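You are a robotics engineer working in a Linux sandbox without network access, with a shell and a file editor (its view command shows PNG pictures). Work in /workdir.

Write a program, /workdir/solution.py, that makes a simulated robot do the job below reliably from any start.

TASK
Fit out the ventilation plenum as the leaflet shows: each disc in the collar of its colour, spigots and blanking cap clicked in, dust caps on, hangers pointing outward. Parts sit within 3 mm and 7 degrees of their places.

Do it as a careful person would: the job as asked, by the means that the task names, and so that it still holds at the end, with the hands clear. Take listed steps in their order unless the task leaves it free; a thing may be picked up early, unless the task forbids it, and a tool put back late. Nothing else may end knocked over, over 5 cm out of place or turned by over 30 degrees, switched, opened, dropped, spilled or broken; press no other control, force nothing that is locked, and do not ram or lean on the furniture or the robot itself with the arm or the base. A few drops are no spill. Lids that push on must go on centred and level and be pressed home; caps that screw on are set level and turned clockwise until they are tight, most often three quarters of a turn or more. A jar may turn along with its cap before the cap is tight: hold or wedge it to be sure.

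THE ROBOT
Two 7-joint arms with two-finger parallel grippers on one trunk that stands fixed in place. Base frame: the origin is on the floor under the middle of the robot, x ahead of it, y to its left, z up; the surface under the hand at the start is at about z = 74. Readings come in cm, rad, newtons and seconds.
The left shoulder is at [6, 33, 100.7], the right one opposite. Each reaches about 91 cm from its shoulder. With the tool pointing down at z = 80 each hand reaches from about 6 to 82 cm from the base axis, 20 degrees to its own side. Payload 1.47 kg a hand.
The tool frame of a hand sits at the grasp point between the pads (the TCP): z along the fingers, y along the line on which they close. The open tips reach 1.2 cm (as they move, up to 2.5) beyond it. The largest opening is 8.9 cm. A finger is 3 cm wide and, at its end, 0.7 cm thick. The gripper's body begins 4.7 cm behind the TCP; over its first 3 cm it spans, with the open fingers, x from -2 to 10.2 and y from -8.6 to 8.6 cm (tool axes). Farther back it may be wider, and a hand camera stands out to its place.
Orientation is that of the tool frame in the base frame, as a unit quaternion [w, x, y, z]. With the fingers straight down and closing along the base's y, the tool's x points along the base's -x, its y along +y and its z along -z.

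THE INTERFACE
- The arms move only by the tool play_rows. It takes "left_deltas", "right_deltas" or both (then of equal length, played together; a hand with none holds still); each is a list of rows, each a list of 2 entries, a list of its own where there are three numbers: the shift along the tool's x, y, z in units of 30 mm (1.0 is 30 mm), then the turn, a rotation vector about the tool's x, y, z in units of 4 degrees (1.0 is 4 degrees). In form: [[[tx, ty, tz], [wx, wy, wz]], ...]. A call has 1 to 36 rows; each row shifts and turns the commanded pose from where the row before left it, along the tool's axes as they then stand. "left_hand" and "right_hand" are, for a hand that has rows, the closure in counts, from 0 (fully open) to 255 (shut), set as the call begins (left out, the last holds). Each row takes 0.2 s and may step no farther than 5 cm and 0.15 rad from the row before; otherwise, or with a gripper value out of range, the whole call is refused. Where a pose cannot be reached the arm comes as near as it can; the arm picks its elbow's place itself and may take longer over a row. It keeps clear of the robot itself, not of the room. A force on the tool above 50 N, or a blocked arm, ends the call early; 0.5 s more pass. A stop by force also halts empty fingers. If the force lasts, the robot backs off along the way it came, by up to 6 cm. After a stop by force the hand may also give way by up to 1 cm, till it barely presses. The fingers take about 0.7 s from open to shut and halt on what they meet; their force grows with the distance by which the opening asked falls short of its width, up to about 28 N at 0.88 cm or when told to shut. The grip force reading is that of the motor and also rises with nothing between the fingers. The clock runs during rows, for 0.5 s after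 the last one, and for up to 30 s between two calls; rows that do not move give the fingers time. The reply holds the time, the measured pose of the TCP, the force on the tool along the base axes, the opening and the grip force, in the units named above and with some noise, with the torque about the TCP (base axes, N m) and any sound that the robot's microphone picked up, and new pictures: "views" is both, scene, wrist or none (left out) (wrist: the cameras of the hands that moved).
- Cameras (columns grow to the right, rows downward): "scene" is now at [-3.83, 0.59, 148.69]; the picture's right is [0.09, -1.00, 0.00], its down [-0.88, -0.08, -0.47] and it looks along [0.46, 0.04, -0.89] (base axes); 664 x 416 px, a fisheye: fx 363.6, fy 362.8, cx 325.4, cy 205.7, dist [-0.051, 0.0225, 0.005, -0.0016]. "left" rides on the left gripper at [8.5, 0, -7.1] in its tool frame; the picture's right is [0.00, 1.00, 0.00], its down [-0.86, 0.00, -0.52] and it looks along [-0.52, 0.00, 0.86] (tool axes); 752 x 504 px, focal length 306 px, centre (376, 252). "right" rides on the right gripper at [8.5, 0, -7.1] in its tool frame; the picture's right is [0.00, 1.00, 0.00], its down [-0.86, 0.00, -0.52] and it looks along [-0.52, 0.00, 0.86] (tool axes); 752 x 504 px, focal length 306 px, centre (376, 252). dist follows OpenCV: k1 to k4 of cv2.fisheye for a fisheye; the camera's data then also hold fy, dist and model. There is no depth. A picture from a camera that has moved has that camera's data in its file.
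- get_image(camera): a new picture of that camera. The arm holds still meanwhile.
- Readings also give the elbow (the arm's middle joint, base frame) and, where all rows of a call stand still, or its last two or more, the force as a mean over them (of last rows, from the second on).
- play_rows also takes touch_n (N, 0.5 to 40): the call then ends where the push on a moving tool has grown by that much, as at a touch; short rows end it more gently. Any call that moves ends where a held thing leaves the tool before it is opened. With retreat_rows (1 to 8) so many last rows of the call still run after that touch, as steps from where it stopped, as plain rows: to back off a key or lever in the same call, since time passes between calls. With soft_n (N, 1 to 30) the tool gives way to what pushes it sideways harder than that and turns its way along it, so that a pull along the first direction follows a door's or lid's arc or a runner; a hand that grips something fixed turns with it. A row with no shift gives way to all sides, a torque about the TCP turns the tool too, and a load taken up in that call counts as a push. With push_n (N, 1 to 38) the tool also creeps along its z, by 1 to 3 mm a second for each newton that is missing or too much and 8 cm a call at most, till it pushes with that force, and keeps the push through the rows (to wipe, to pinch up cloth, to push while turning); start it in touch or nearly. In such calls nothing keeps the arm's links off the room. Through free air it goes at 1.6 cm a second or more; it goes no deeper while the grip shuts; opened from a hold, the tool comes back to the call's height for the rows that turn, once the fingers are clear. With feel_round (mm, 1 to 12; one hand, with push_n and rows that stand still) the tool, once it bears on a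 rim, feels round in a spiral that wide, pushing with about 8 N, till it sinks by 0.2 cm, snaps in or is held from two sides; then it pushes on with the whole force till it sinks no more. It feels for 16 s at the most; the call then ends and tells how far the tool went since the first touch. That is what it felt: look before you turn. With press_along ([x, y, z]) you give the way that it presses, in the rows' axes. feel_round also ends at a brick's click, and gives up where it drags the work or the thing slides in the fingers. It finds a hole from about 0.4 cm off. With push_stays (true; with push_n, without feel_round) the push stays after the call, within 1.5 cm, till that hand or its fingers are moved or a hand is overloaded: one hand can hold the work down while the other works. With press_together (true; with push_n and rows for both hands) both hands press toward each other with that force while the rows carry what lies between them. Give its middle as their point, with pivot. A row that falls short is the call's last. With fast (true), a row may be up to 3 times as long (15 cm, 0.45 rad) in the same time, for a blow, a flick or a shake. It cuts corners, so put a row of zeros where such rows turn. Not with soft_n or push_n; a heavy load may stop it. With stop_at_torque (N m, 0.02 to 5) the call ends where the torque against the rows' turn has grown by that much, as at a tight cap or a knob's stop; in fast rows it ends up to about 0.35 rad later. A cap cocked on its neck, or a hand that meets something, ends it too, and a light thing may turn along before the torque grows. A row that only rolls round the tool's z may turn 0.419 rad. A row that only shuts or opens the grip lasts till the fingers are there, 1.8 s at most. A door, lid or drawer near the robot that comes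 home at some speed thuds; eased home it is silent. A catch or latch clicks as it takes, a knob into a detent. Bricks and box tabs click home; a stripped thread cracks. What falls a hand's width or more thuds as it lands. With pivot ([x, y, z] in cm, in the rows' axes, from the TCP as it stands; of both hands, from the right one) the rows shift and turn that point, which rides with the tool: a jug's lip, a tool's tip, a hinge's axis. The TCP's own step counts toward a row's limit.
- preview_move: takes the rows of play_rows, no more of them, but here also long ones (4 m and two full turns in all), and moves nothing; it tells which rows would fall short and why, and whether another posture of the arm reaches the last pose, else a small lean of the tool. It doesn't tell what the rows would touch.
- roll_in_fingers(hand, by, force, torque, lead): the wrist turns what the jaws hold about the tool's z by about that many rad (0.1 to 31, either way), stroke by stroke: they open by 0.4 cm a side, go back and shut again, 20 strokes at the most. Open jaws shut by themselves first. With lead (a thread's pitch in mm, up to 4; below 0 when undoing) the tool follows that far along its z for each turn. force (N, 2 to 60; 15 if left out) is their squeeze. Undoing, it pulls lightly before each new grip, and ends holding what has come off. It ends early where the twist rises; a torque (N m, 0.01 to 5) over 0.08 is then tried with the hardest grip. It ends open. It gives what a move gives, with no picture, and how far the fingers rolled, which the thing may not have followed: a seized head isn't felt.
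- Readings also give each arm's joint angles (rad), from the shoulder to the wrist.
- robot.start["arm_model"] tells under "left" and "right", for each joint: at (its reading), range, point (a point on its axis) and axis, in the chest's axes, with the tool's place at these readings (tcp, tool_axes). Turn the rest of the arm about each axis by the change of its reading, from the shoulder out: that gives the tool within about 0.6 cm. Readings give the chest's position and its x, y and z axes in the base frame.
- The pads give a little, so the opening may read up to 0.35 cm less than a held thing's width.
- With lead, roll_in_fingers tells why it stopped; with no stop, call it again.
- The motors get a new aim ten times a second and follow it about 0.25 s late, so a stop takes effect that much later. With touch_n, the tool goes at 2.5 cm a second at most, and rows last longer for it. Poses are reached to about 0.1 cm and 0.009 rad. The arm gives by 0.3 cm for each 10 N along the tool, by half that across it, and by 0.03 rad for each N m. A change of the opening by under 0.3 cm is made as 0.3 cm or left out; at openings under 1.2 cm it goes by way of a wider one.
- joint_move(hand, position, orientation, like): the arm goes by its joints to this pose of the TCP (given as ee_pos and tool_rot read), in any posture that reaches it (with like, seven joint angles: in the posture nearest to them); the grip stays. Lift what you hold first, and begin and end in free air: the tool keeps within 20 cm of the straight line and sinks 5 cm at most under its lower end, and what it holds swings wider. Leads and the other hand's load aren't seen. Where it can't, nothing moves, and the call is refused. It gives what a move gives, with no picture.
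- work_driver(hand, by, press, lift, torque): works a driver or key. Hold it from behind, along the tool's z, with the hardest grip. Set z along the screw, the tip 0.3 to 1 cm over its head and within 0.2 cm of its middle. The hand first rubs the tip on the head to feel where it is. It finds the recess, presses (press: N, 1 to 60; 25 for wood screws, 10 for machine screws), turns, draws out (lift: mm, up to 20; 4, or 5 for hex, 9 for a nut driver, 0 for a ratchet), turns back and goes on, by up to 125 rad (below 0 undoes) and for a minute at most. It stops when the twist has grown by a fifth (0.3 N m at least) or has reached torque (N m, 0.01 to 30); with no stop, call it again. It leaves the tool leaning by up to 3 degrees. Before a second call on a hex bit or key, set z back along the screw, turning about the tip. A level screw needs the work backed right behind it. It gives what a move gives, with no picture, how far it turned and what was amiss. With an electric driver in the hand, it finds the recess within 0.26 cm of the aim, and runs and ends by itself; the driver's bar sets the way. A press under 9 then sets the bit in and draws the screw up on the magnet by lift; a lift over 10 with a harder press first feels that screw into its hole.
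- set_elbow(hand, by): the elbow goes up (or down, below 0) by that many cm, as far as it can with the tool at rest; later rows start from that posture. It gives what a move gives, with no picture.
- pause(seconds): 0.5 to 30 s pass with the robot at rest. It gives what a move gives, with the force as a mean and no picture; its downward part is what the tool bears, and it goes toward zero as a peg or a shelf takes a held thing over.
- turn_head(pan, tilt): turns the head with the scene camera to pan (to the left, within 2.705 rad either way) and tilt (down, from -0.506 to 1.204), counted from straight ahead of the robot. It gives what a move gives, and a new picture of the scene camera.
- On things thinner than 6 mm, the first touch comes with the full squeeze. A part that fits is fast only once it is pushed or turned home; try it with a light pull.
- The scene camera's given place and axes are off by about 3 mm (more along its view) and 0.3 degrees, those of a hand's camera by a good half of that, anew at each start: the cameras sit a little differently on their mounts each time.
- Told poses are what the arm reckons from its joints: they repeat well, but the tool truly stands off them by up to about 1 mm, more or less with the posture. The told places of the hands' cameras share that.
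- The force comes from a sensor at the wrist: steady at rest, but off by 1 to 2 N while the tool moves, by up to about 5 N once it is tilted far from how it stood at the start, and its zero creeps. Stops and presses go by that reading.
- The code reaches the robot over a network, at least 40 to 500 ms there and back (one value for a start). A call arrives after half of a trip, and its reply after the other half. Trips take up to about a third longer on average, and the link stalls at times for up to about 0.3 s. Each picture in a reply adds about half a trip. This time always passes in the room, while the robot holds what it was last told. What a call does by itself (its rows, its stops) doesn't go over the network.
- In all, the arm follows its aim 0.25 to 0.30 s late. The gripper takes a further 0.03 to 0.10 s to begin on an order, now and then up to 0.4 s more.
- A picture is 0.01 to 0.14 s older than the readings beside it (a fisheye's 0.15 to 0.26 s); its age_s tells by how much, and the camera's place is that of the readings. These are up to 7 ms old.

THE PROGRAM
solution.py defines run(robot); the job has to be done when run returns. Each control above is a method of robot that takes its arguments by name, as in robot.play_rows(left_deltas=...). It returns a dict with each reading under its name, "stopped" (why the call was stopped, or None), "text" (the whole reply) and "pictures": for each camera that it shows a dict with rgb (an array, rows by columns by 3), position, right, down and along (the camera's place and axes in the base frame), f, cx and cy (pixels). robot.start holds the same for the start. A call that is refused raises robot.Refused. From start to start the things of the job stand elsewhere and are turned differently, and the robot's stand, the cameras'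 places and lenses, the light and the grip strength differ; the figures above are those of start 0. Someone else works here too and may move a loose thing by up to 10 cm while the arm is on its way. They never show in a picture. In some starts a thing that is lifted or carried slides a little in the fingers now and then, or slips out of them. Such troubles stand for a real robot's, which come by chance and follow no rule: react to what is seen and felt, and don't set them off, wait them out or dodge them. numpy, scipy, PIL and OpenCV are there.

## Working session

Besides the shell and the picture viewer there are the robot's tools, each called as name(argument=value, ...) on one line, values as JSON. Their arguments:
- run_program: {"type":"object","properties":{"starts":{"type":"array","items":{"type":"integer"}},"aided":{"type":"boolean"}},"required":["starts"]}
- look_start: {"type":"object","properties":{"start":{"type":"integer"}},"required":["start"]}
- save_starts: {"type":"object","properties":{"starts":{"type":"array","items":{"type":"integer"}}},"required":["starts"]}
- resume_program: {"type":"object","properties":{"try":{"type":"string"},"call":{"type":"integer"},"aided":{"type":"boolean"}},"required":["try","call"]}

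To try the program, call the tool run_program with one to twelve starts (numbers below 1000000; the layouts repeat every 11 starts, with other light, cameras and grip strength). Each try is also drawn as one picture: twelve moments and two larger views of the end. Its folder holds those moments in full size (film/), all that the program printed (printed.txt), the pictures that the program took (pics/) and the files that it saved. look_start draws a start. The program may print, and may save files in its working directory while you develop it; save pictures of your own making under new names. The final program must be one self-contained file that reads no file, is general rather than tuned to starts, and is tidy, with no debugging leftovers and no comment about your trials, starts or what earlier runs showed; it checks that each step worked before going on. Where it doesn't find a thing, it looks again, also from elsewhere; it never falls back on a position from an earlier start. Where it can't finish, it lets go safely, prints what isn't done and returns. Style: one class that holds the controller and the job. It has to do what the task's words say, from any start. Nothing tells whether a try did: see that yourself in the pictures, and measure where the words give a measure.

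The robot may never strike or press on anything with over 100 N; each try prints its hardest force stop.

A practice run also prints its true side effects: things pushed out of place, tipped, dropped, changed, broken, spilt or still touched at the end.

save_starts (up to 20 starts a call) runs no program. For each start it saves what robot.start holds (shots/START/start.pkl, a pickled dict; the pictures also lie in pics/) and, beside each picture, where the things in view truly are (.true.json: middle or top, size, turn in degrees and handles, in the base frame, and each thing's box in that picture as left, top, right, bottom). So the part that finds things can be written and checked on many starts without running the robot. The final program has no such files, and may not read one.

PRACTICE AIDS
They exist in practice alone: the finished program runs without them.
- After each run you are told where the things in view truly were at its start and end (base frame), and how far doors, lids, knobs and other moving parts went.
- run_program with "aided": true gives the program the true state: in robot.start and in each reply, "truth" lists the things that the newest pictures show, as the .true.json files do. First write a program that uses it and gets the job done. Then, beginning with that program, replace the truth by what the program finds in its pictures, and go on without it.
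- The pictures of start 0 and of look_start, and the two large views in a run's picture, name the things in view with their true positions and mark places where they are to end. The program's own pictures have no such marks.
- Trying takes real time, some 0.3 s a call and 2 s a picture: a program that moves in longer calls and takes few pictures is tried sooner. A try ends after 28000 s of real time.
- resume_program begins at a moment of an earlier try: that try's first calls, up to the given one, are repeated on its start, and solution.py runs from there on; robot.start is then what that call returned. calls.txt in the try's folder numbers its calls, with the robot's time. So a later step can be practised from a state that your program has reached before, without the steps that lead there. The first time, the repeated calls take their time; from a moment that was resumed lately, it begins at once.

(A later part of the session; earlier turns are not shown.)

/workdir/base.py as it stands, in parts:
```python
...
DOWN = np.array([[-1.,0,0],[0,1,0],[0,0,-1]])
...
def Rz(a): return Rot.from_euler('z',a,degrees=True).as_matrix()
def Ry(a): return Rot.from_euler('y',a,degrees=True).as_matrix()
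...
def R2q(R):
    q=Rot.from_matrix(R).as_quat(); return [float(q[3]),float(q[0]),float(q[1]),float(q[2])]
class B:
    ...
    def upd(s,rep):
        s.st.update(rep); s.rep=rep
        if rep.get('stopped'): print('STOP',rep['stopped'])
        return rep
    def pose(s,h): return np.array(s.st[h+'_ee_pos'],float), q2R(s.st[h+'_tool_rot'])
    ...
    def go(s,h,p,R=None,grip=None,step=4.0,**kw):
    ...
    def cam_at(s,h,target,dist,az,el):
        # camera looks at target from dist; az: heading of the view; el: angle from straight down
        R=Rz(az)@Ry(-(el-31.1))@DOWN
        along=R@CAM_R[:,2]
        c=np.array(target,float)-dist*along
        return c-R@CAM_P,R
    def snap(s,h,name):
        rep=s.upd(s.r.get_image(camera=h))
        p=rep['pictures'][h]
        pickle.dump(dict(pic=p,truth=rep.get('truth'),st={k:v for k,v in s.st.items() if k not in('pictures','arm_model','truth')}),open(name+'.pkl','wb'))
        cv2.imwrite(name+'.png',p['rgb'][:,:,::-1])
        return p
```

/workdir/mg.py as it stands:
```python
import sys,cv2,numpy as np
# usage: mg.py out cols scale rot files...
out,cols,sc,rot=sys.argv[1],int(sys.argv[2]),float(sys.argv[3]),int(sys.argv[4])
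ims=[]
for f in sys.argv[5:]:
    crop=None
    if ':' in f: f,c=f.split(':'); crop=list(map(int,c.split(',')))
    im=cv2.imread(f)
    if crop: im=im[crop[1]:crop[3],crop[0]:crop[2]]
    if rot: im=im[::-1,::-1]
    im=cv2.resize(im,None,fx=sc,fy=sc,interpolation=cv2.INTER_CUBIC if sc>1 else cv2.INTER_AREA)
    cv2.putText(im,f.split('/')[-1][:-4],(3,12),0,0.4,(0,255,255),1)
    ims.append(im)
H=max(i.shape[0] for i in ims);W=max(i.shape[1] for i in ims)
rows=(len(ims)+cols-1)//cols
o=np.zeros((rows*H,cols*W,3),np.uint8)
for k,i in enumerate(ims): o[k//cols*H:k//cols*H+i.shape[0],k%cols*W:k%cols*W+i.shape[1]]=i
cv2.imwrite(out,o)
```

View /workdir/v/a.png

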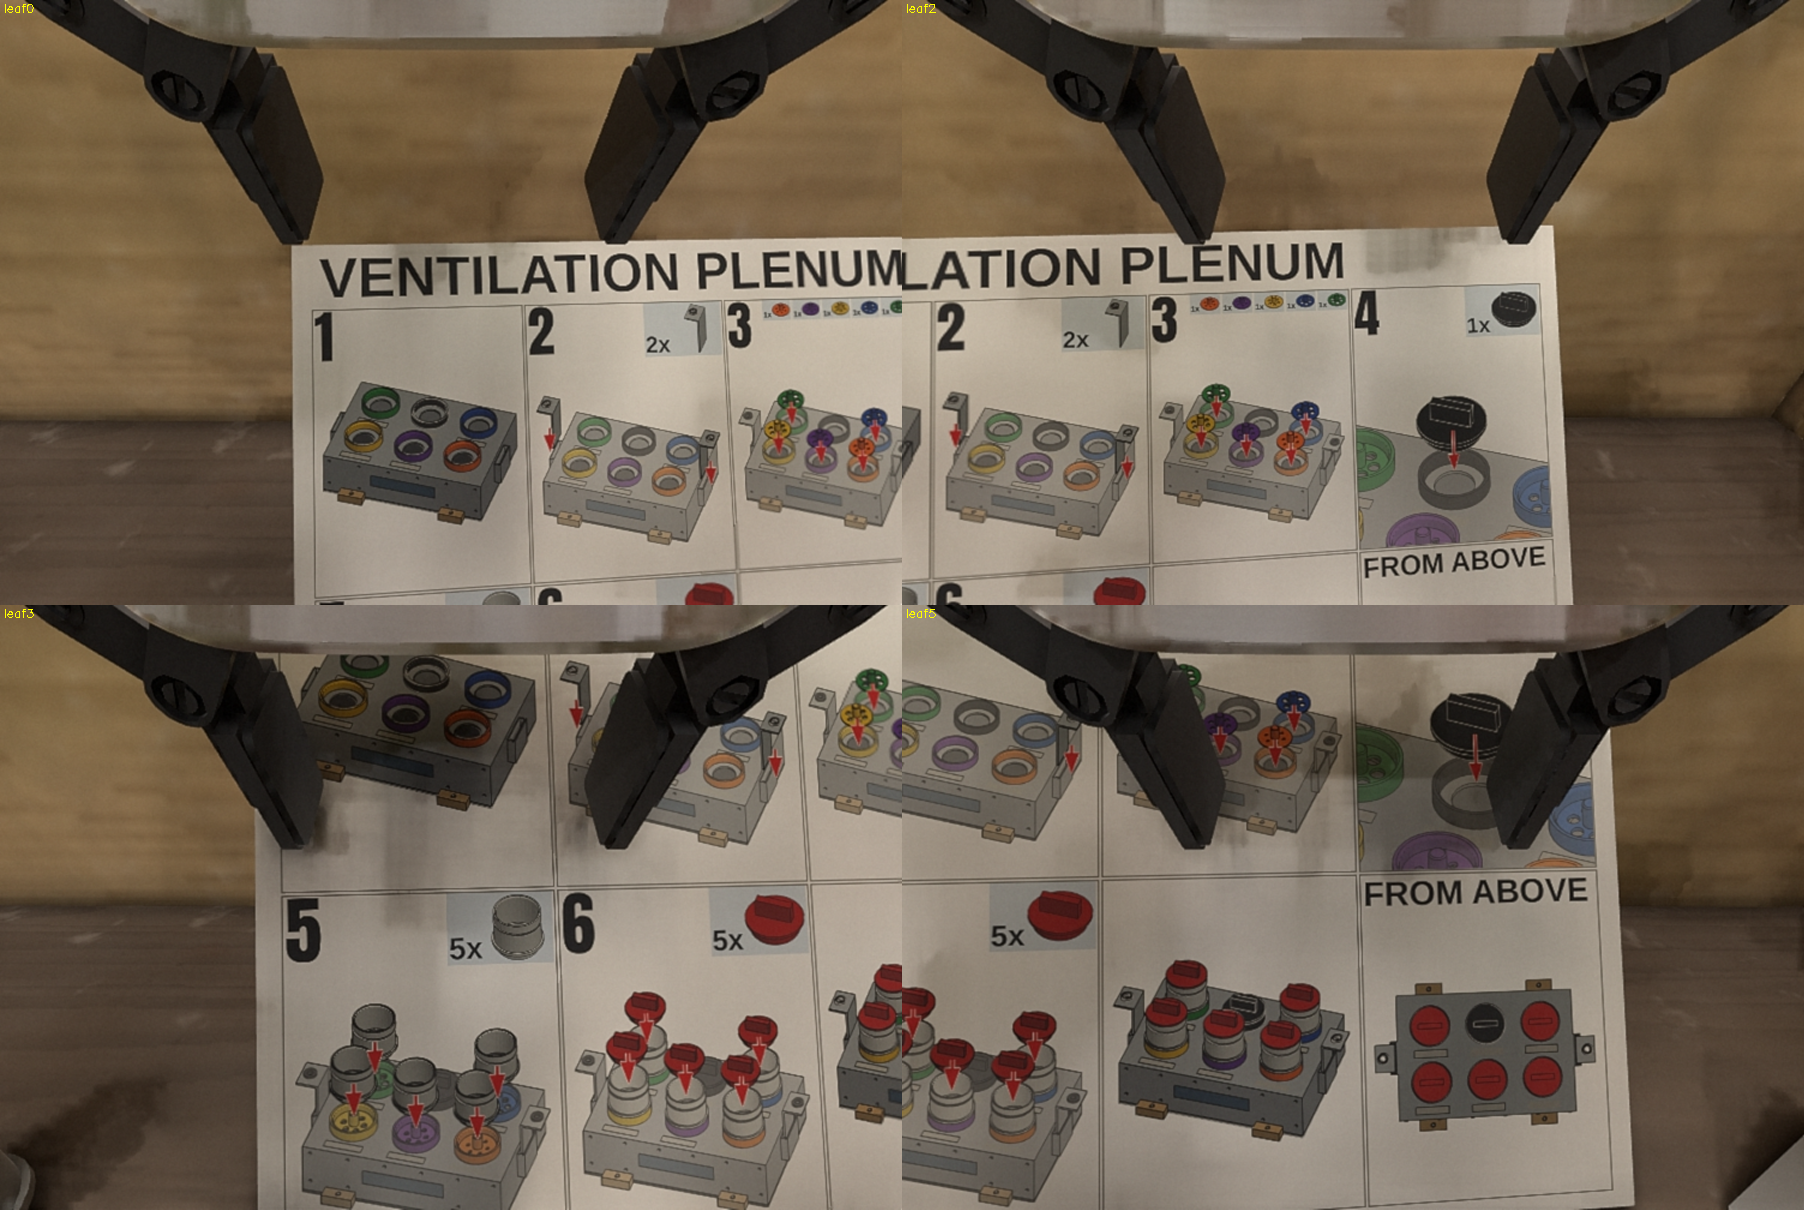

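View /workdir/v/b.png

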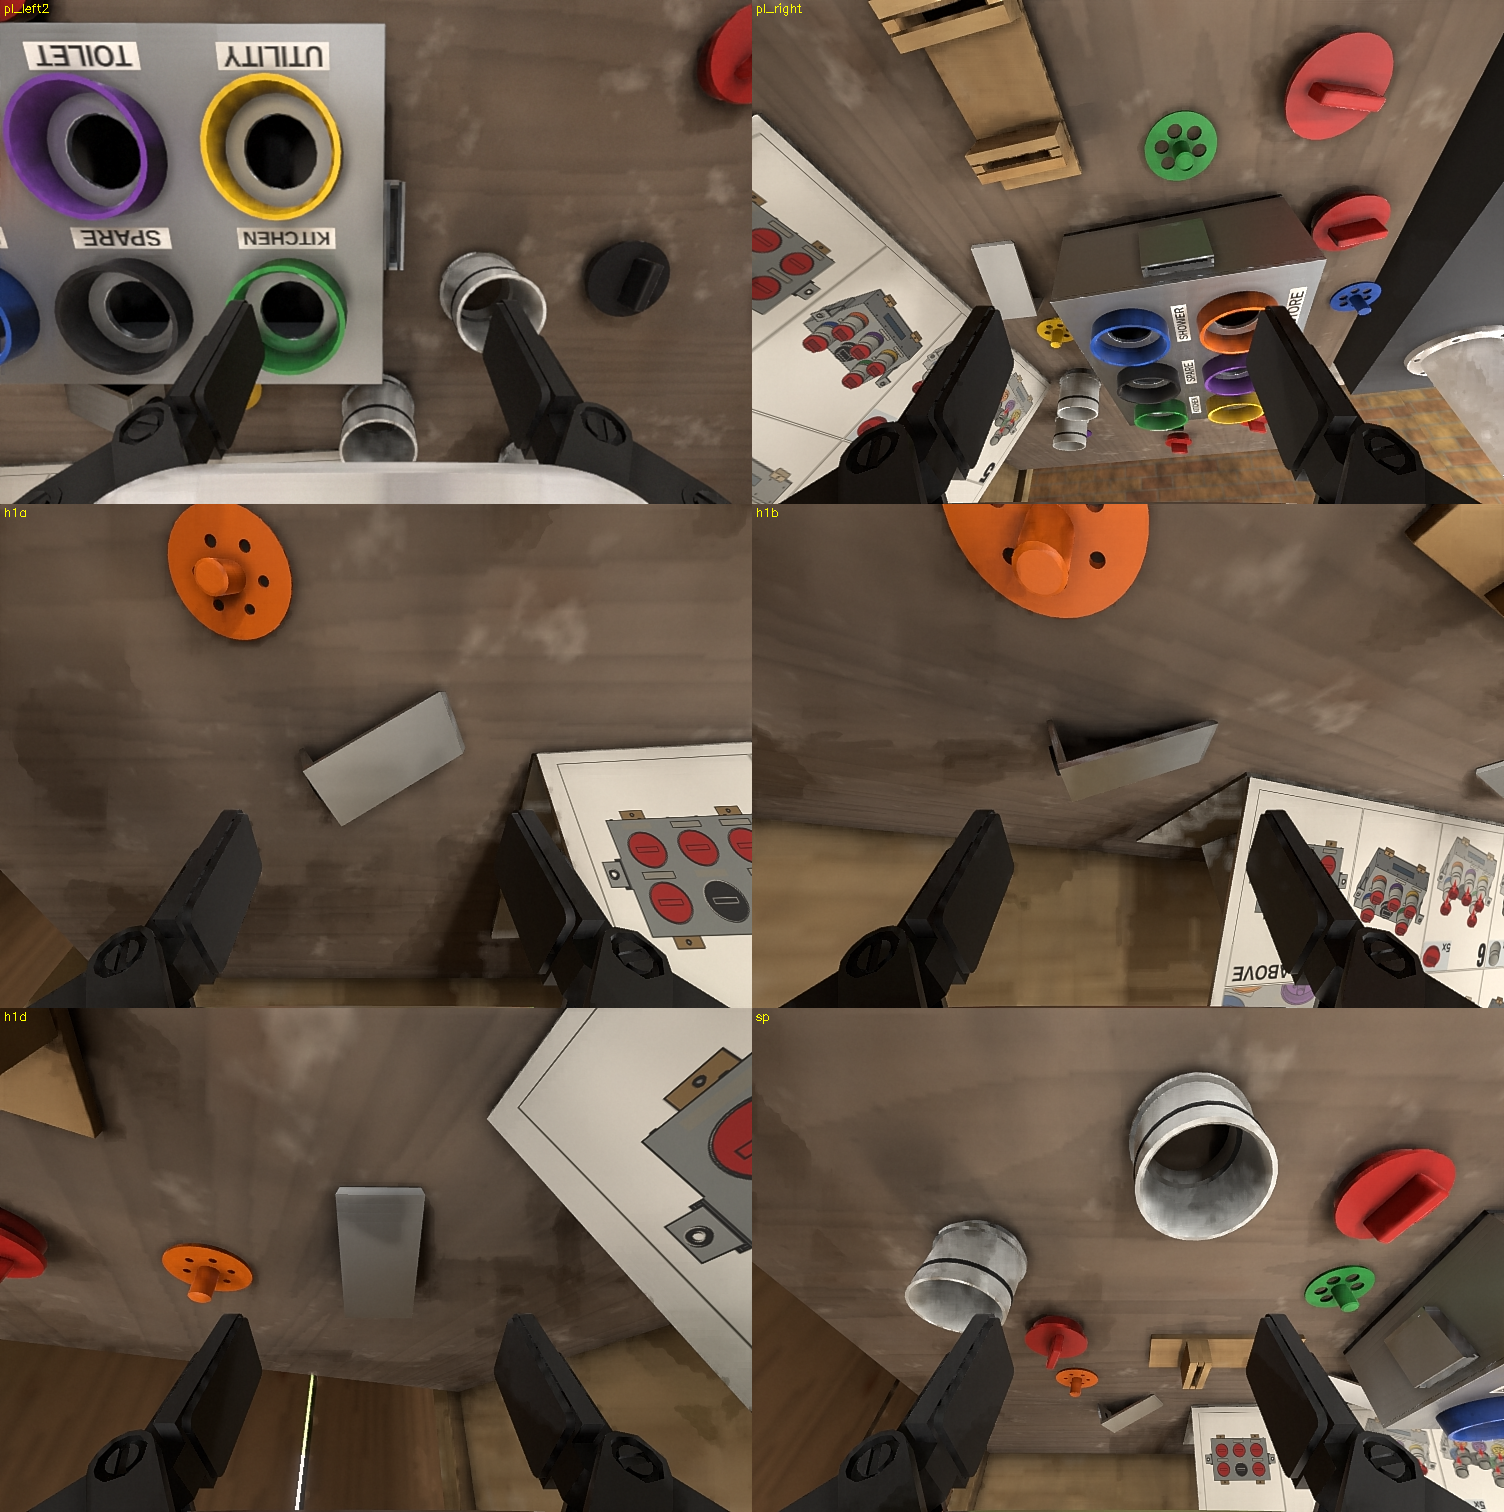

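```bash
cd /workdir; cat > kin.py <<'E'
import numpy as np, math
from scipy.spatial.transform import Rotation as Rot
def axrot(a,t):
    x,y,z=a;c=math.cos(t);s=math.sin(t);C=1-c
    return np.array([[c+x*x*C,x*y*C-z*s,x*z*C+y*s],[y*x*C+z*s,c+y*y*C,y*z*C-x*s],[z*x*C-y*s,z*y*C+x*s,c+z*z*C]])
def rotvec(R):
    v=np.array([R[2,1]-R[1,2],R[0,2]-R[2,0],R[1,0]-R[0,1]])/2
    s=np.linalg.norm(v);c=(np.trace(R)-1)/2
    if s<1e-6: return v if c>0 else Rot.from_matrix(R).as_rotvec()
    return v/s*math.atan2(s,c)
class Arm:
    def __init__(s,start,h):
        m=start['arm_model'][h];C=np.array(start['chest axes']).T;o=np.array(start['chest position'])
        s.at=np.array(m['at']);s.lim=np.array(m['range']);s.pt=np.array(m['point'])@C.T+o
        s.ax=np.array(m['axis'])@C.T;s.ax/=np.linalg.norm(s.ax,axis=1)[:,None]
        s.tcp=C@np.array(m['tcp'])+o;s.R=C@Rot.from_matrix(np.array(m['tool_axes']).T).as_matrix()
    def fk(s,q):
        R=np.eye(3);t=np.zeros(3);P=np.empty((7,3));A=np.empty((7,3))
        for i in range(7):
            P[i]=R@s.pt[i]+t;A[i]=R@s.ax[i]
            R=R@axrot(s.ax[i],q[i]-s.at[i]);t=P[i]-R@s.pt[i]
        return R@s.tcp+t,R@s.R,P,A
    def ik(s,p,R,q,it=60):
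        q=np.array(q,float)
        for k in range(it):
            p1,R1,P,A=s.fk(q)
            e=np.r_[(p-p1)/30,rotvec(R@R1.T)]
            J=np.r_[np.cross(A,p1-P).T/30,A.T]
            Ji=J.T@np.linalg.inv(J@J.T+1e-4*np.eye(6))
            g=np.zeros(7);g[2]=-q[2]*.5;g[4]=-q[4]*.1
            n=(np.eye(7)-Ji@J)@g*(k<it-15)
            dq=Ji@e+n
            m=np.abs(dq).max()
            if m>.4:dq*=.4/m
            q=q+dq
            q[6]=(q[6]+np.pi)%(2*np.pi)-np.pi
            q[:6]=np.clip(q[:6],s.lim[:6,0],s.lim[:6,1])
            if m<2e-4:break
        return q,np.linalg.norm(e)*30
E
cat > t1.py <<'E'
from kin import *;from base import *
st=pickle.load(open('shots/0/start.pkl','rb'))
for h,sg in(('left',1),('right',-1)):
    a=Arm(st,h)
    print(np.round(a.fk(np.zeros(7))[2],2).tolist(),a.fk(np.zeros(7))[0],np.round(a.fk(np.zeros(7))[3],2).tolist(),np.round(a.fk(np.zeros(7))[1],2).tolist())
    for r in (20,40,60,70,72,74,76,78,80):
        out=[]
        for tilt in (0,10,20,30):
          for z in (78,90):
            q,e=a.ik(np.array([6+r,33*sg,z]),Ry(-tilt)@Rz(180)@DOWN,[0,0,0,1.5,0,1.5,0])
            out.append(f'{e:.1f}/{q[3]:.2f}')
        print(r,out)
E
python3 t1.py
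```

```text
[[6.0, 32.99, 100.71], [6.0, 32.99, 100.71], [6.0, 32.99, 130.0], [11.25, 32.99, 130.01], [3.5, 33.0, 164.26], [3.5, 33.0, 164.26], [-4.1, 33.0, 173.96]] [ -4.10129615  32.99031201 188.94129205] [[0.0, 0.0, -1.0], [0.0, 1.0, 0.0], [-0.0, 0.0, -1.0], [0.0, 1.0, -0.0], [-0.0, -0.0, -1.0], [0.0, 1.0, -0.0], [-0.0, -0.0, -1.0]] [[-1.0, -0.0, 0.0], [0.0, -1.0, 0.0], [0.0, 0.0, 1.0]]
20 ['2.0/3.16', '0.0/2.98', '16.7/3.16', '0.0/3.11', '17.1/3.16', '5.4/3.16', '17.8/3.16', '6.9/3.16']
40 ['0.0/2.51', '0.0/2.40', '0.0/2.66', '0.0/2.57', '0.0/2.78', '0.0/2.72', '0.0/2.88', '0.0/2.86']
60 ['0.0/1.66', '0.0/1.57', '0.0/1.87', '0.0/1.80', '0.0/2.04', '0.0/1.99', '0.0/2.17', '0.0/2.16']
70 ['0.0/0.95', '0.0/0.74', '0.0/1.32', '0.0/1.22', '0.0/1.55', '0.0/1.50', '0.0/1.72', '0.0/1.71']
72 ['0.0/0.64', '1.0/0.78', '0.0/1.16', '0.0/1.05', '0.0/1.43', '0.0/1.38', '0.0/1.62', '0.0/1.61']
74 ['1.7/0.63', '3.5/0.26', '0.0/0.98', '0.0/0.83', '0.0/1.30', '0.0/1.24', '0.0/1.50', '0.0/1.49']
76 ['3.9/0.57', '5.3/0.22', '0.0/0.69', '1.3/0.33', '0.0/1.15', '0.0/1.08', '0.0/1.38', '0.0/1.37']
78 ['6.2/0.50', '7.1/0.19', '1.4/0.71', '3.2/0.31', '0.0/0.95', '0.0/0.86', '0.0/1.24', '0.0/1.23']
80 ['8.4/0.43', '9.0/0.16', '3.5/0.65', '4.9/0.26', '0.0/0.63', '0.9/0.48', '0.0/1.07', '0.0/1.05']
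[[6.0, -33.01, 100.71], [6.0, -33.01, 100.71], [5.99, -33.01, 130.01], [11.25, -33.01, 130.01], [3.51, -33.0, 164.27], [3.51, -33.0, 164.27], [-4.09, -33.01, 173.96]] [ -4.09242839 -33.014958   188.94146289] [[0.0, 0.0, 1.0], [0.0, 1.0, 0.0], [0.0, -0.0, 1.0], [0.0, 1.0, -0.0], [0.0, 0.0, 1.0], [0.0, 1.0, -0.0], [0.0, 0.0, 1.0]] [[-1.0, -0.0, 0.0], [0.0, -1.0, 0.0], [0.0, 0.0, 1.0]]
20 ['1.9/3.16', '0.0/2.98', '16.6/3.16', '0.0/3.11', '17.1/3.16', '5.4/3.16', '17.8/3.16', '6.9/3.16']
40 ['0.0/2.51', '0.0/2.40', '0.0/2.66', '0.0/2.57', '0.0/2.78', '0.0/2.72', '0.0/2.88', '0.0/2.86']
60 ['0.0/1.66', '0.0/1.57', '0.0/1.87', '0.0/1.80', '0.0/2.04', '0.0/1.99', '0.0/2.17', '0.0/2.16']
70 ['0.0/0.95', '0.0/0.74', '0.0/1.32', '0.0/1.22', '0.0/1.55', '0.0/1.50', '0.0/1.72', '0.0/1.71']
72 ['0.0/0.64', '1.0/0.03', '0.0/1.16', '0.0/1.05', '0.0/1.43', '0.0/1.38', '0.0/1.62', '0.0/1.61']
74 ['1.7/0.63', '3.5/0.26', '0.0/0.98', '0.0/0.83', '0.0/1.30', '0.0/1.24', '0.0/1.50', '0.0/1.49']
76 ['3.9/0.57', '5.3/0.22', '0.0/0.69', '1.3/0.33', '0.0/1.15', '0.0/1.08', '0.0/1.38', '0.0/1.37']
78 ['6.2/0.50', '7.1/0.19', '1.4/0.71', '3.2/0.31', '0.0/0.95', '0.0/0.86', '0.0/1.24', '0.0/1.23']
80 ['8.4/0.43', '9.0/0.16', '3.5/0.65', '4.9/0.26', '0.0/0.63', '0.3/0.56', '0.0/1.07', '0.0/1.05']
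```

```bash
cd /workdir; cat >> base.py <<'E'
    def jm(s,h,p,R):
        a=Arm(s.r.start,h);p=np.array(p,float)
        sh=a.pt[0];az=math.atan2(p[1]-sh[1],p[0]-sh[0])*a.ax[0][2]
        q,e=a.ik(p,R,[az,0,0,1.5,0,1.5,0])
        try:
            s.upd(s.r.joint_move(hand=h,position=list(map(float,p)),orientation=R2q(R),like=list(map(float,q))))
        except s.r.Refused as x:
            print('REFUSED',x,e,q);return False
        p1,R1=s.pose(h)
        print(h,'jm',np.round(p,2),'err',np.round(p1-p,2),round(np.degrees(Rot.from_matrix(R.T@R1).magnitude()),2),'F',s.st[h+'_contact_force'],'q',np.round(q,2),np.round(s.st[h+'_joint angles'],2),'t',s.st['time_s'])
        return True
    def grip(s,h,c,n=1):
        s.upd(s.r.play_rows(**{h+'_deltas':[[[0,0,0],[0,0,0]]]*n,h+'_hand':c}))
        print(h,'grip',c,s.st[h+'_grip_width'],s.st[h+'_grasp_force'],s.st['time_s'])
E
cat kin.py base.py - > solution.py <<'E'
def Y(a): return Rz(a)@DOWN
def run(robot):
    b=B(robot)
    for c in (40,80,120,160,200,230,255,0): b.grip('right',c)
    b.jm('right',[35,-40,105],Y(90))
    C=np.array([44,14,83.])
    for az in (45,90,180,270,315):
        b.jm('left',C+[0,0,14],Y(az)); b.snap('left',f'L_v{az}')
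        b.go('left',*b.cam_at('left',C,24,az,0)); b.snap('left',f'L_t{az}')
    print(b.rep['text'])
    b.jm('left',*b.cam_at('left',[44,27.5,82],15,270,3)); b.snap('left','sleeveL_top')
    b.go('left',*b.cam_at('left',[44,27.5,81],17,270,45)); b.snap('left','sleeveL_side')
    b.jm('left',[40,35,105],Y(270))
    # show things to the left camera
    S=np.array([38,-12,105.])
    def show(name):
        b.jm('right',S,Y(270)); b.snap('right',name+'_own'); b.snap('left',name+'_a')
        b.go('right',S,Y(180)); b.snap('left',name+'_b')
    b.jm('left',*b.cam_at('left',S+[0,0,-2],20,270,95))
    b.jm('right',S,Y(270)); b.snap('left','g_open_a'); b.go('right',S-[0,0,10]); b.snap('left','g_open_a2');b.go('right',S-[0,0,10],Y(180)); b.snap('left','g_open_b2'); b.go('right',S); b.snap('left','g_open_b')
    for name,p,yaw,z,op in (('cap',[31.7,-7.2],161,77.8,150),('disc',[40.9,-5.2],180,77.2,150),('hang',[66.6,-22.2],114,77.2,90)):
        b.jm('right',p+[92],Y(yaw)); b.grip('right',op); b.go('right',p+[z+5]); b.snap('right',name+'_pre')
        b.go('right',p+[z],step=1.5); b.snap('right',name+'_at'); b.grip('right',255); b.go('right',p+[95]); show(name)
        b.jm('right',p+[92],Y(yaw)); b.go('right',p+[z+1.5]); b.go('right',p+[z-1],step=.5,touch_n=4); print(b.rep['text']); b.grip('right',op); b.go('right',p+[92])
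    b.jm('right',[30,-20,90],Y(180)); b.grip('right',255)
    b.go('right',[24,-22,79]); b.go('right',[24,-22,75],step=.3,touch_n=3); print(b.rep['text']); b.go('right',[24,-22,90],grip=0)
E
```

```text
(no output)
```

run_program(starts=[0], aided=true)

```text
start 0: the program ran to its end; ended at 129 s after 102 calls; force stops 0; side effects: none; picture: runs/004_start0/film.png
truly, at the start (base frame, cm): green restrictor disc middle [40.9, -5.2, 75.1], turned -78.0 degrees; red dust cap middle [31.7, -7.2, 75.6], turned 161.0 degrees; blue restrictor disc middle [23.7, 16.4, 75.1], turned 45.0 degrees; red dust cap middle [47.5, -29.0, 75.6], turned -21.0 degrees; yellow restrictor disc middle [57.7, 14.7, 75.1], turned -1.0 degrees; red dust cap middle [32.5, 50.8, 75.6], turned -40.0 degrees; purple restrictor disc middle [67.6, 52.6, 75.1], turned -26.0 degrees; red dust cap middle [47.8, 60.8, 75.6], turned -32.0 degrees; orange restrictor disc middle [58.0, -28.5, 75.1], turned 143.0 degrees; red dust cap middle [28.1, 3.9, 75.6], turned 5.0 degrees; hanger bracket middle [66.6, -22.2, 74.2], turned -66.0 degrees; hanger bracket middle [58.6, 4.4, 74.2], turned 86.0 degrees; duct spigot middle [65.2, 41.2, 76.7], turned 56.0 degrees; black blanking cap middle [47.4, 46.0, 75.6], turned -10.0 degrees; duct spigot middle [59.0, 27.3, 76.7], turned 5.0 degrees; duct spigot middle [48.4, 35.0, 76.7], turned -93.0 degrees
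truly, at the end (base frame, cm): green restrictor disc middle [40.9, -5.2, 75.1], turned -78.0 degrees; red dust cap middle [31.6, -8.4, 75.6], turned 177.0 degrees; blue restrictor disc middle [23.7, 16.4, 75.1], turned 45.0 degrees; red dust cap middle [47.5, -29.0, 75.6], turned -21.0 degrees; red dust cap middle [32.5, 50.8, 75.6], turned -40.0 degrees; red dust cap middle [47.8, 60.8, 75.6], turned -32.0 degrees; orange restrictor disc middle [58.0, -28.5, 75.1], turned 143.0 degrees; red dust cap middle [28.1, 3.9, 75.6], turned 5.0 degrees; hanger bracket middle [68.1, -22.5, 74.2], turned -65.0 degrees; black blanking cap middle [47.4, 46.0, 75.6], turned -10.0 degrees; duct spigot middle [59.0, 27.3, 76.7], turned 5.0 degrees; duct spigot middle [48.4, 35.0, 76.7], turned -93.0 degrees; duct spigot middle [34.0, -20.3, 76.7], turned -18.0 degrees; duct spigot middle [36.6, -32.4, 76.7], turned -170.0 degrees; leaflet middle [74.9, 8.1, 87.3], turned -87.0 degrees
39, -0.544, -0.001]
right_contact_force: [0.1, 0.1, 0.6]
right_ft_torque: [0.02, -0.01, 0.0]
right_grip_width: 0.0
right_grasp_force: 22.5
right_joint angles: [0.18, 0.703, -0.005, 1.58, 0.01, 0.857, 1.319]
right_elbow: [28.6, -28.9, 119.6]
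right joints allow a turn about the tool's z of: [2.094, -4.887]
chest position: [0.0, -0.01, 100.71]
chest axes: [[1.0, 0.0, 0.0], [0.0, 1.0, 0.0], [0.0, 0.0, 1.0]]
head pan, tilt: [0.093, 1.087]
stopped in row 3 (right hand): the force on the tool changed by as much as was asked; the commanded pose now lies on the row's line, as far along as the tool got
right grip 90 5.8 0.1 117.5
right go [ 66.6 -22.2  92. ] err [-0.08 -0.01 -0.03] 0.11 F [0.4, -0.3, 0.3] w 5.8 q [ 0.19  0.53 -0.02  1.45  0.01  1.16  1.32] t 119.2
right jm [ 30. -20.  90.] err [ 0.    0.02 -0.01] 0.26 F [0.4, -0.1, 0.3] q [ 0.5  -0.63  0.    2.8   0.    0.97  0.5 ] [ 0.49 -0.63  0.01  2.8   0.    0.97  0.49] t 121.7
right grip 255 0.0 22.8 123.4
right go [ 24 -22  79] err [ 0.03 -0.02  0.08] 0.0 F [0.2, -0.4, 0.2] w 0.0 q [ 0.52 -0.59  0.04  3.14  0.04  0.59  0.52] t 124.9
STOP stopped in row 11 (right hand): the force on the tool changed by as much as was asked; the commanded pose now lies on the row's line, as far along as the tool got
right go [ 24 -22  75] err [-0.01  0.01  1.41] 0.0 F [0.3, -0.1, 0.3] w 0.0 q [ 0.52 -0.41  0.05  3.16  0.05  0.4   0.52] t 127.8
time_s: 127.8
left_ee_pos: [37.98, -2.21, 105.77]
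left_tool_rot: [0.373, 0.6, 0.601, -0.374]
left_contact_force: [0.3, -0.6, 0.7]
left_ft_torque: [0.15, 0.01, -0.04]
left_grip_width: 8.88
left_grasp_force: 0.2
left_joint angles: [0.567, -0.335, -0.04, 2.45, 1.375, 0.902, 1.218]
left_elbow: [2.2, 35.7, 130.12]
right_ee_pos: [23.99, -21.99, 76.41]
right_tool_rot: [0.0, 1.0, 0.001, 0.0]
right_contact_force: [0.3, -0.1, 0.3]
right_ft_torque: [0.02, 0.03, 0.0]
right_grip_width: 0.0
right_grasp_force: 22.5
right_joint angles: [0.52, -0.414, 0.049, 3.156, 0.051, 0.401, 0.517]
right_elbow: [-0.19, -36.29, 129.61]
right joints allow a turn about the tool's z of: [1.92, -4.363]
chest position: [0.0, -0.01, 100.71]
chest axes: [[1.0, 0.0, 0.0], [0.0, 1.0, 0.0], [0.0, 0.0, 1.0]]
head pan, tilt: [0.093, 1.087]
stopped in row 11 (right hand): the force on the tool changed by as much as was asked; the commanded pose now lies on the row's line, as far along as the tool got
right go [ 24 -22  90] err [-0.06 -0.01  0.  ] 0.23 F [0.1, -0.3, -0.2] w 8.88 q [ 0.51 -0.96  0.04  2.96  0.04  1.14  0.51] t 129.3
```

```bash
cd /workdir; R=$(ls -d runs/* | tail -1); echo $R; grep -E " jm | grip |STOP|REFUS" $R/printed.txt | cut -c1-220; tail -32 $R/printed.txt | cut -c1-250
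```

```text
runs/004_start0
right grip 40 7.47 0.0 1.1
right grip 80 6.07 0.0 2.2
right grip 120 4.67 0.0 3.3
right grip 160 3.29 0.0 4.5
right grip 200 1.89 0.0 5.6
right grip 230 0.81 0.0 6.7
right grip 255 0.0 22.0 7.8
right grip 0 8.88 0.0 9.4
right jm [ 35. -40. 105.] err [-0.05 -0.04 -0.02] 0.26 F [0.1, -0.1, 0.1] q [-0.24 -0.62  0.    2.36  0.    1.41  1.33] [-0.23 -0.62 -0.01  2.36  0.    1.41  1.33] t 14.5
left jm [44. 14. 97.] err [-0.02 -0.04 -0.09] 0.08 F [-0.2, -0.2, 0.3] q [ 0.46 -0.15 -0.    2.19 -0.    1.1  -1.89] [ 0.46 -0.15  0.    2.2   0.    1.09 -1.9 ] t 16.3
left jm [44. 14. 97.] err [-0.03 -0.04 -0.01] 0.23 F [0.1, 0.0, 0.2] q [ 0.46 -0.15 -0.    2.19 -0.    1.1  -1.11] [ 0.47 -0.15 -0.    2.2   0.    1.09 -1.1 ] t 21.0
left jm [44. 14. 97.] err [-0.05  0.01 -0.05] 0.11 F [0.0, -0.1, -0.2] q [ 0.46 -0.15  0.    2.19  0.    1.1   0.46] [ 0.42 -0.15  0.04  2.2   0.01  1.09  0.46] t 27.0
left jm [44. 14. 97.] err [-0.05  0.01 -0.02] 0.32 F [0.1, 0.1, 0.3] q [ 0.46 -0.15  0.    2.19  0.    1.1   2.03] [ 0.44 -0.15  0.02  2.2   0.    1.09  2.04] t 31.7
left jm [44. 14. 97.] err [-0.04 -0.01 -0.03] 0.16 F [-0.3, -0.1, 0.3] q [ 0.46 -0.15  0.    2.19  0.    1.1   2.82] [ 0.41 -0.15  0.05  2.19  0.    1.1   2.82] t 35.5
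left jm [44.   24.14 86.71] err [-0.08  0.05  0.03] 0.15 F [-0.1, 0.0, 0.2] q [ 0.46  0.04 -0.    2.32 -0.5   1.07  2.33] [ 0.38  0.04  0.08  2.32 -0.51  1.08  2.34] t 39.9
left jm [ 40.  35. 105.] err [0.01 0.03 0.06] 0.26 F [-0.2, 0.0, 0.4] q [-0.06 -0.47  0.    2.25  0.    1.36  1.51] [-0.05 -0.48 -0.    2.26 -0.    1.36  1.51] t 44.2
left jm [ 38.    -2.19 105.76] err [-0.01 -0.04 -0.03] 0.37 F [0.5, -0.7, 0.3] q [ 0.59 -0.34 -0.06  2.45  1.37  0.9   1.22] [ 0.57 -0.33 -0.04  2.45  1.37  0.91  1.22] t 46.6
right jm [ 38. -12. 105.] err [-0.05  0.05  0.04] 0.11 F [0.0, -0.2, 0.0] q [ 0.58 -0.33 -0.    2.13 -0.    1.34 -0.99] [ 0.56 -0.33  0.02  2.13  0.    1.34 -0.99] t 50.1
REFUSED it found no way there; nothing moved 1.1525992398769638e-06 [ 7.87141554e-01 -2.96822314e-01  6.16791735e-04  2.48734516e+00
right grip 150 3.63 0.1 58.9
right grip 255 2.65 23.7 66.1
STOP stopped in row 3 (right hand): the held thing left the tool; the commanded pose is now the measured one
REFUSED it found no way there; nothing moved 9.511946353483513e-07 [ 5.81841199e-01 -3.26931343e-01 -5.94281710e-04  2.13343820e+00
REFUSED it found no way there; nothing moved 1.1525992398769638e-06 [ 7.87141554e-01 -2.96822314e-01  6.16791735e-04  2.48734516e+00
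right grip 150 3.68 0.1 75.1
REFUSED it found no way there; nothing moved 6.22962854140029e-07 [ 6.72475098e-01 -2.24979687e-02  5.72603299e-04  2.20860192e+00
right grip 150 3.68 0.2 77.2
right grip 255 0.0 22.7 81.0
right jm [ 38. -12. 105.] err [-0.04  0.04  0.02] 0.08 F [0.3, -0.3, 0.2] q [ 0.58 -0.33 -0.    2.13 -0.    1.34 -0.99] [ 0.54 -0.33  0.04  2.13  0.01  1.34 -1.  ] t 84.8
REFUSED it found no way there; nothing moved 6.22962854140029e-07 [ 6.72475098e-01 -2.24979687e-02  5.72603299e-04  2.20860192e+00
right grip 150 3.68 0.0 93.5
REFUSED it found no way there; nothing moved 7.027788876609723e-07 [ 1.76932440e-01  5.35336448e-01 -4.06944709e-04  1.44566981e+00
right grip 90 5.8 0.0 96.0
STOP stopped in row 1 (right hand): the held thing left the tool; the commanded pose is now the measured one
right grip 255 0.0 22.4 103.3
right jm [ 38. -12. 105.] err [-0.1  -0.05 -0.02] 0.23 F [0.3, -0.1, 0.2] q [ 0.58 -0.33 -0.    2.13 -0.    1.34 -0.99] [ 0.58 -0.33  0.    2.14 -0.    1.34 -0.99] t 107.0
right jm [ 66.6 -22.2  92. ] err [ 0.05 -0.08 -0.01] 0.35 F [-0.1, 0.0, 0.3] q [ 0.18  0.54 -0.    1.45  0.    1.16  1.33] [0.17 0.53 0.   1.45 0.   1.16 1.32] t 113.3
STOP stopped in row 3 (right hand): the force on the tool changed by as much as was asked; the commanded pose now lies on the row's line, as far along as the tool got
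right grip 90 5.8 0.1 117.5
right jm [ 30. -20.  90.] err [ 0.    0.02 -0.01] 0.26 F [0.4, -0.1, 0.3] q [ 0.5  -0.63  0.    2.8   0.    0.97  0.5 ] [ 0.49 -0.63  0.01  2.8   0.    0.97  0.49] t 121.7
right grip 255 0.0 22.8 123.4
STOP stopped in row 11 (right hand): the force on the tool changed by as much as was asked; the commanded pose now lies on the row's line, as far along as the tool got
head pan, tilt: [0.093, 1.087]
stopped in row 3 (right hand): the force on the tool changed by as much as was asked; the commanded pose now lies on the row's line, as far along as the tool got
right grip 90 5.8 0.1 117.5
right go [ 66.6 -22.2  92. ] err [-0.08 -0.01 -0.03] 0.11 F [0.4, -0.3, 0.3] w 5.8 q [ 0.19  0.53 -0.02  1.45  0.01  1.16  1.32] t 119.2
right jm [ 30. -20.  90.] err [ 0.    0.02 -0.01] 0.26 F [0.4, -0.1, 0.3] q [ 0.5  -0.63  0.    2.8   0.    0.97  0.5 ] [ 0.49 -0.63  0.01  2.8   0.    0.97  0.49] t 121.7
right grip 255 0.0 22.8 123.4
right go [ 24 -22  79] err [ 0.03 -0.02  0.08] 0.0 F [0.2, -0.4, 0.2] w 0.0 q [ 0.52 -0.59  0.04  3.14  0.04  0.59  0.52] t 124.9
STOP stopped in row 11 (right hand): the force on the tool changed by as much as was asked; the commanded pose now lies on the row's line, as far along as the tool got
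right go [ 24 -22  75] err [-0.01  0.01  1.41] 0.0 F [0.3, -0.1, 0.3] w 0.0 q [ 0.52 -0.41  0.05  3.16  0.05  0.4   0.52] t 127.8
time_s: 127.8
left_ee_pos: [37.98, -2.21, 105.77]
left_tool_rot: [0.373, 0.6, 0.601, -0.374]
left_contact_force: [0.3, -0.6, 0.7]
left_ft_torque: [0.15, 0.01, -0.04]
left_grip_width: 8.88
left_grasp_force: 0.2
left_joint angles: [0.567, -0.335, -0.04, 2.45, 1.375, 0.902, 1.218]
left_elbow: [2.2, 35.7, 130.12]
right_ee_pos: [23.99, -21.99, 76.41]
right_tool_rot: [0.0, 1.0, 0.001, 0.0]
right_contact_force: [0.3, -0.1, 0.3]
right_ft_torque: [0.02, 0.03, 0.0]
right_grip_width: 0.0
right_grasp_force: 22.5
right_joint angles: [0.52, -0.414, 0.049, 3.156, 0.051, 0.401, 0.517]
right_elbow: [-0.19, -36.29, 129.61]
right joints allow a turn about the tool's z of: [1.92, -4.363]
chest position: [0.0, -0.01, 100.71]
chest axes: [[1.0, 0.0, 0.0], [0.0, 1.0, 0.0], [0.0, 0.0, 1.0]]
head pan, tilt: [0.093, 1.087]
stopped in row 11 (right hand): the force on the tool changed by as much as was asked; the commanded pose now lies on the row's line, as far along as the tool got
right go [ 24 -22  90] err [-0.06 -0.01  0.  ] 0.23 F [0.1, -0.3, -0.2] w 8.88 q [ 0.51 -0.96  0.04  2.96  0.04  1.14  0.51] t 129.3
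```

```bash
cd /workdir; R=runs/004_start0; ls -la --time-style=full-iso $R | head -8; python3 mg.py v/a.png 2 1 0 $R/g_open_a.png $R/g_open_a2.png $R/g_open_b.png $R/g_open_b2.png $R/sleeveL_top.png $R/sleeveL_side.png;  python3 mg.py v/b.png 3 .6 0 $R/cap_pre.png $R/cap_at.png $R/cap_own.png $R/disc_a.png $R/L_v180.png $R/L_t180.png
```

```text
total 51760
drwxr-xr-x 4 agent agent    4096 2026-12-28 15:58:56.341031018 +0000 .
drwxr-xr-x 5 agent agent    4096 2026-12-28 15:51:23.301014460 +0000 ..
-rw-r--r-- 1 agent agent 1140958 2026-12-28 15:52:55.750537380 +0000 L_t180.pkl
-rw-r--r-- 1 agent agent  541240 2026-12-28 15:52:55.761017839 +0000 L_t180.png
-rw-r--r-- 1 agent agent 1140958 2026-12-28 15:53:09.191403349 +0000 L_t270.pkl
-rw-r--r-- 1 agent agent  574807 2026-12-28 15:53:09.201018330 +0000 L_t270.png
-rw-r--r-- 1 agent agent 1140958 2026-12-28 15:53:22.727385582 +0000 L_t315.pkl
```

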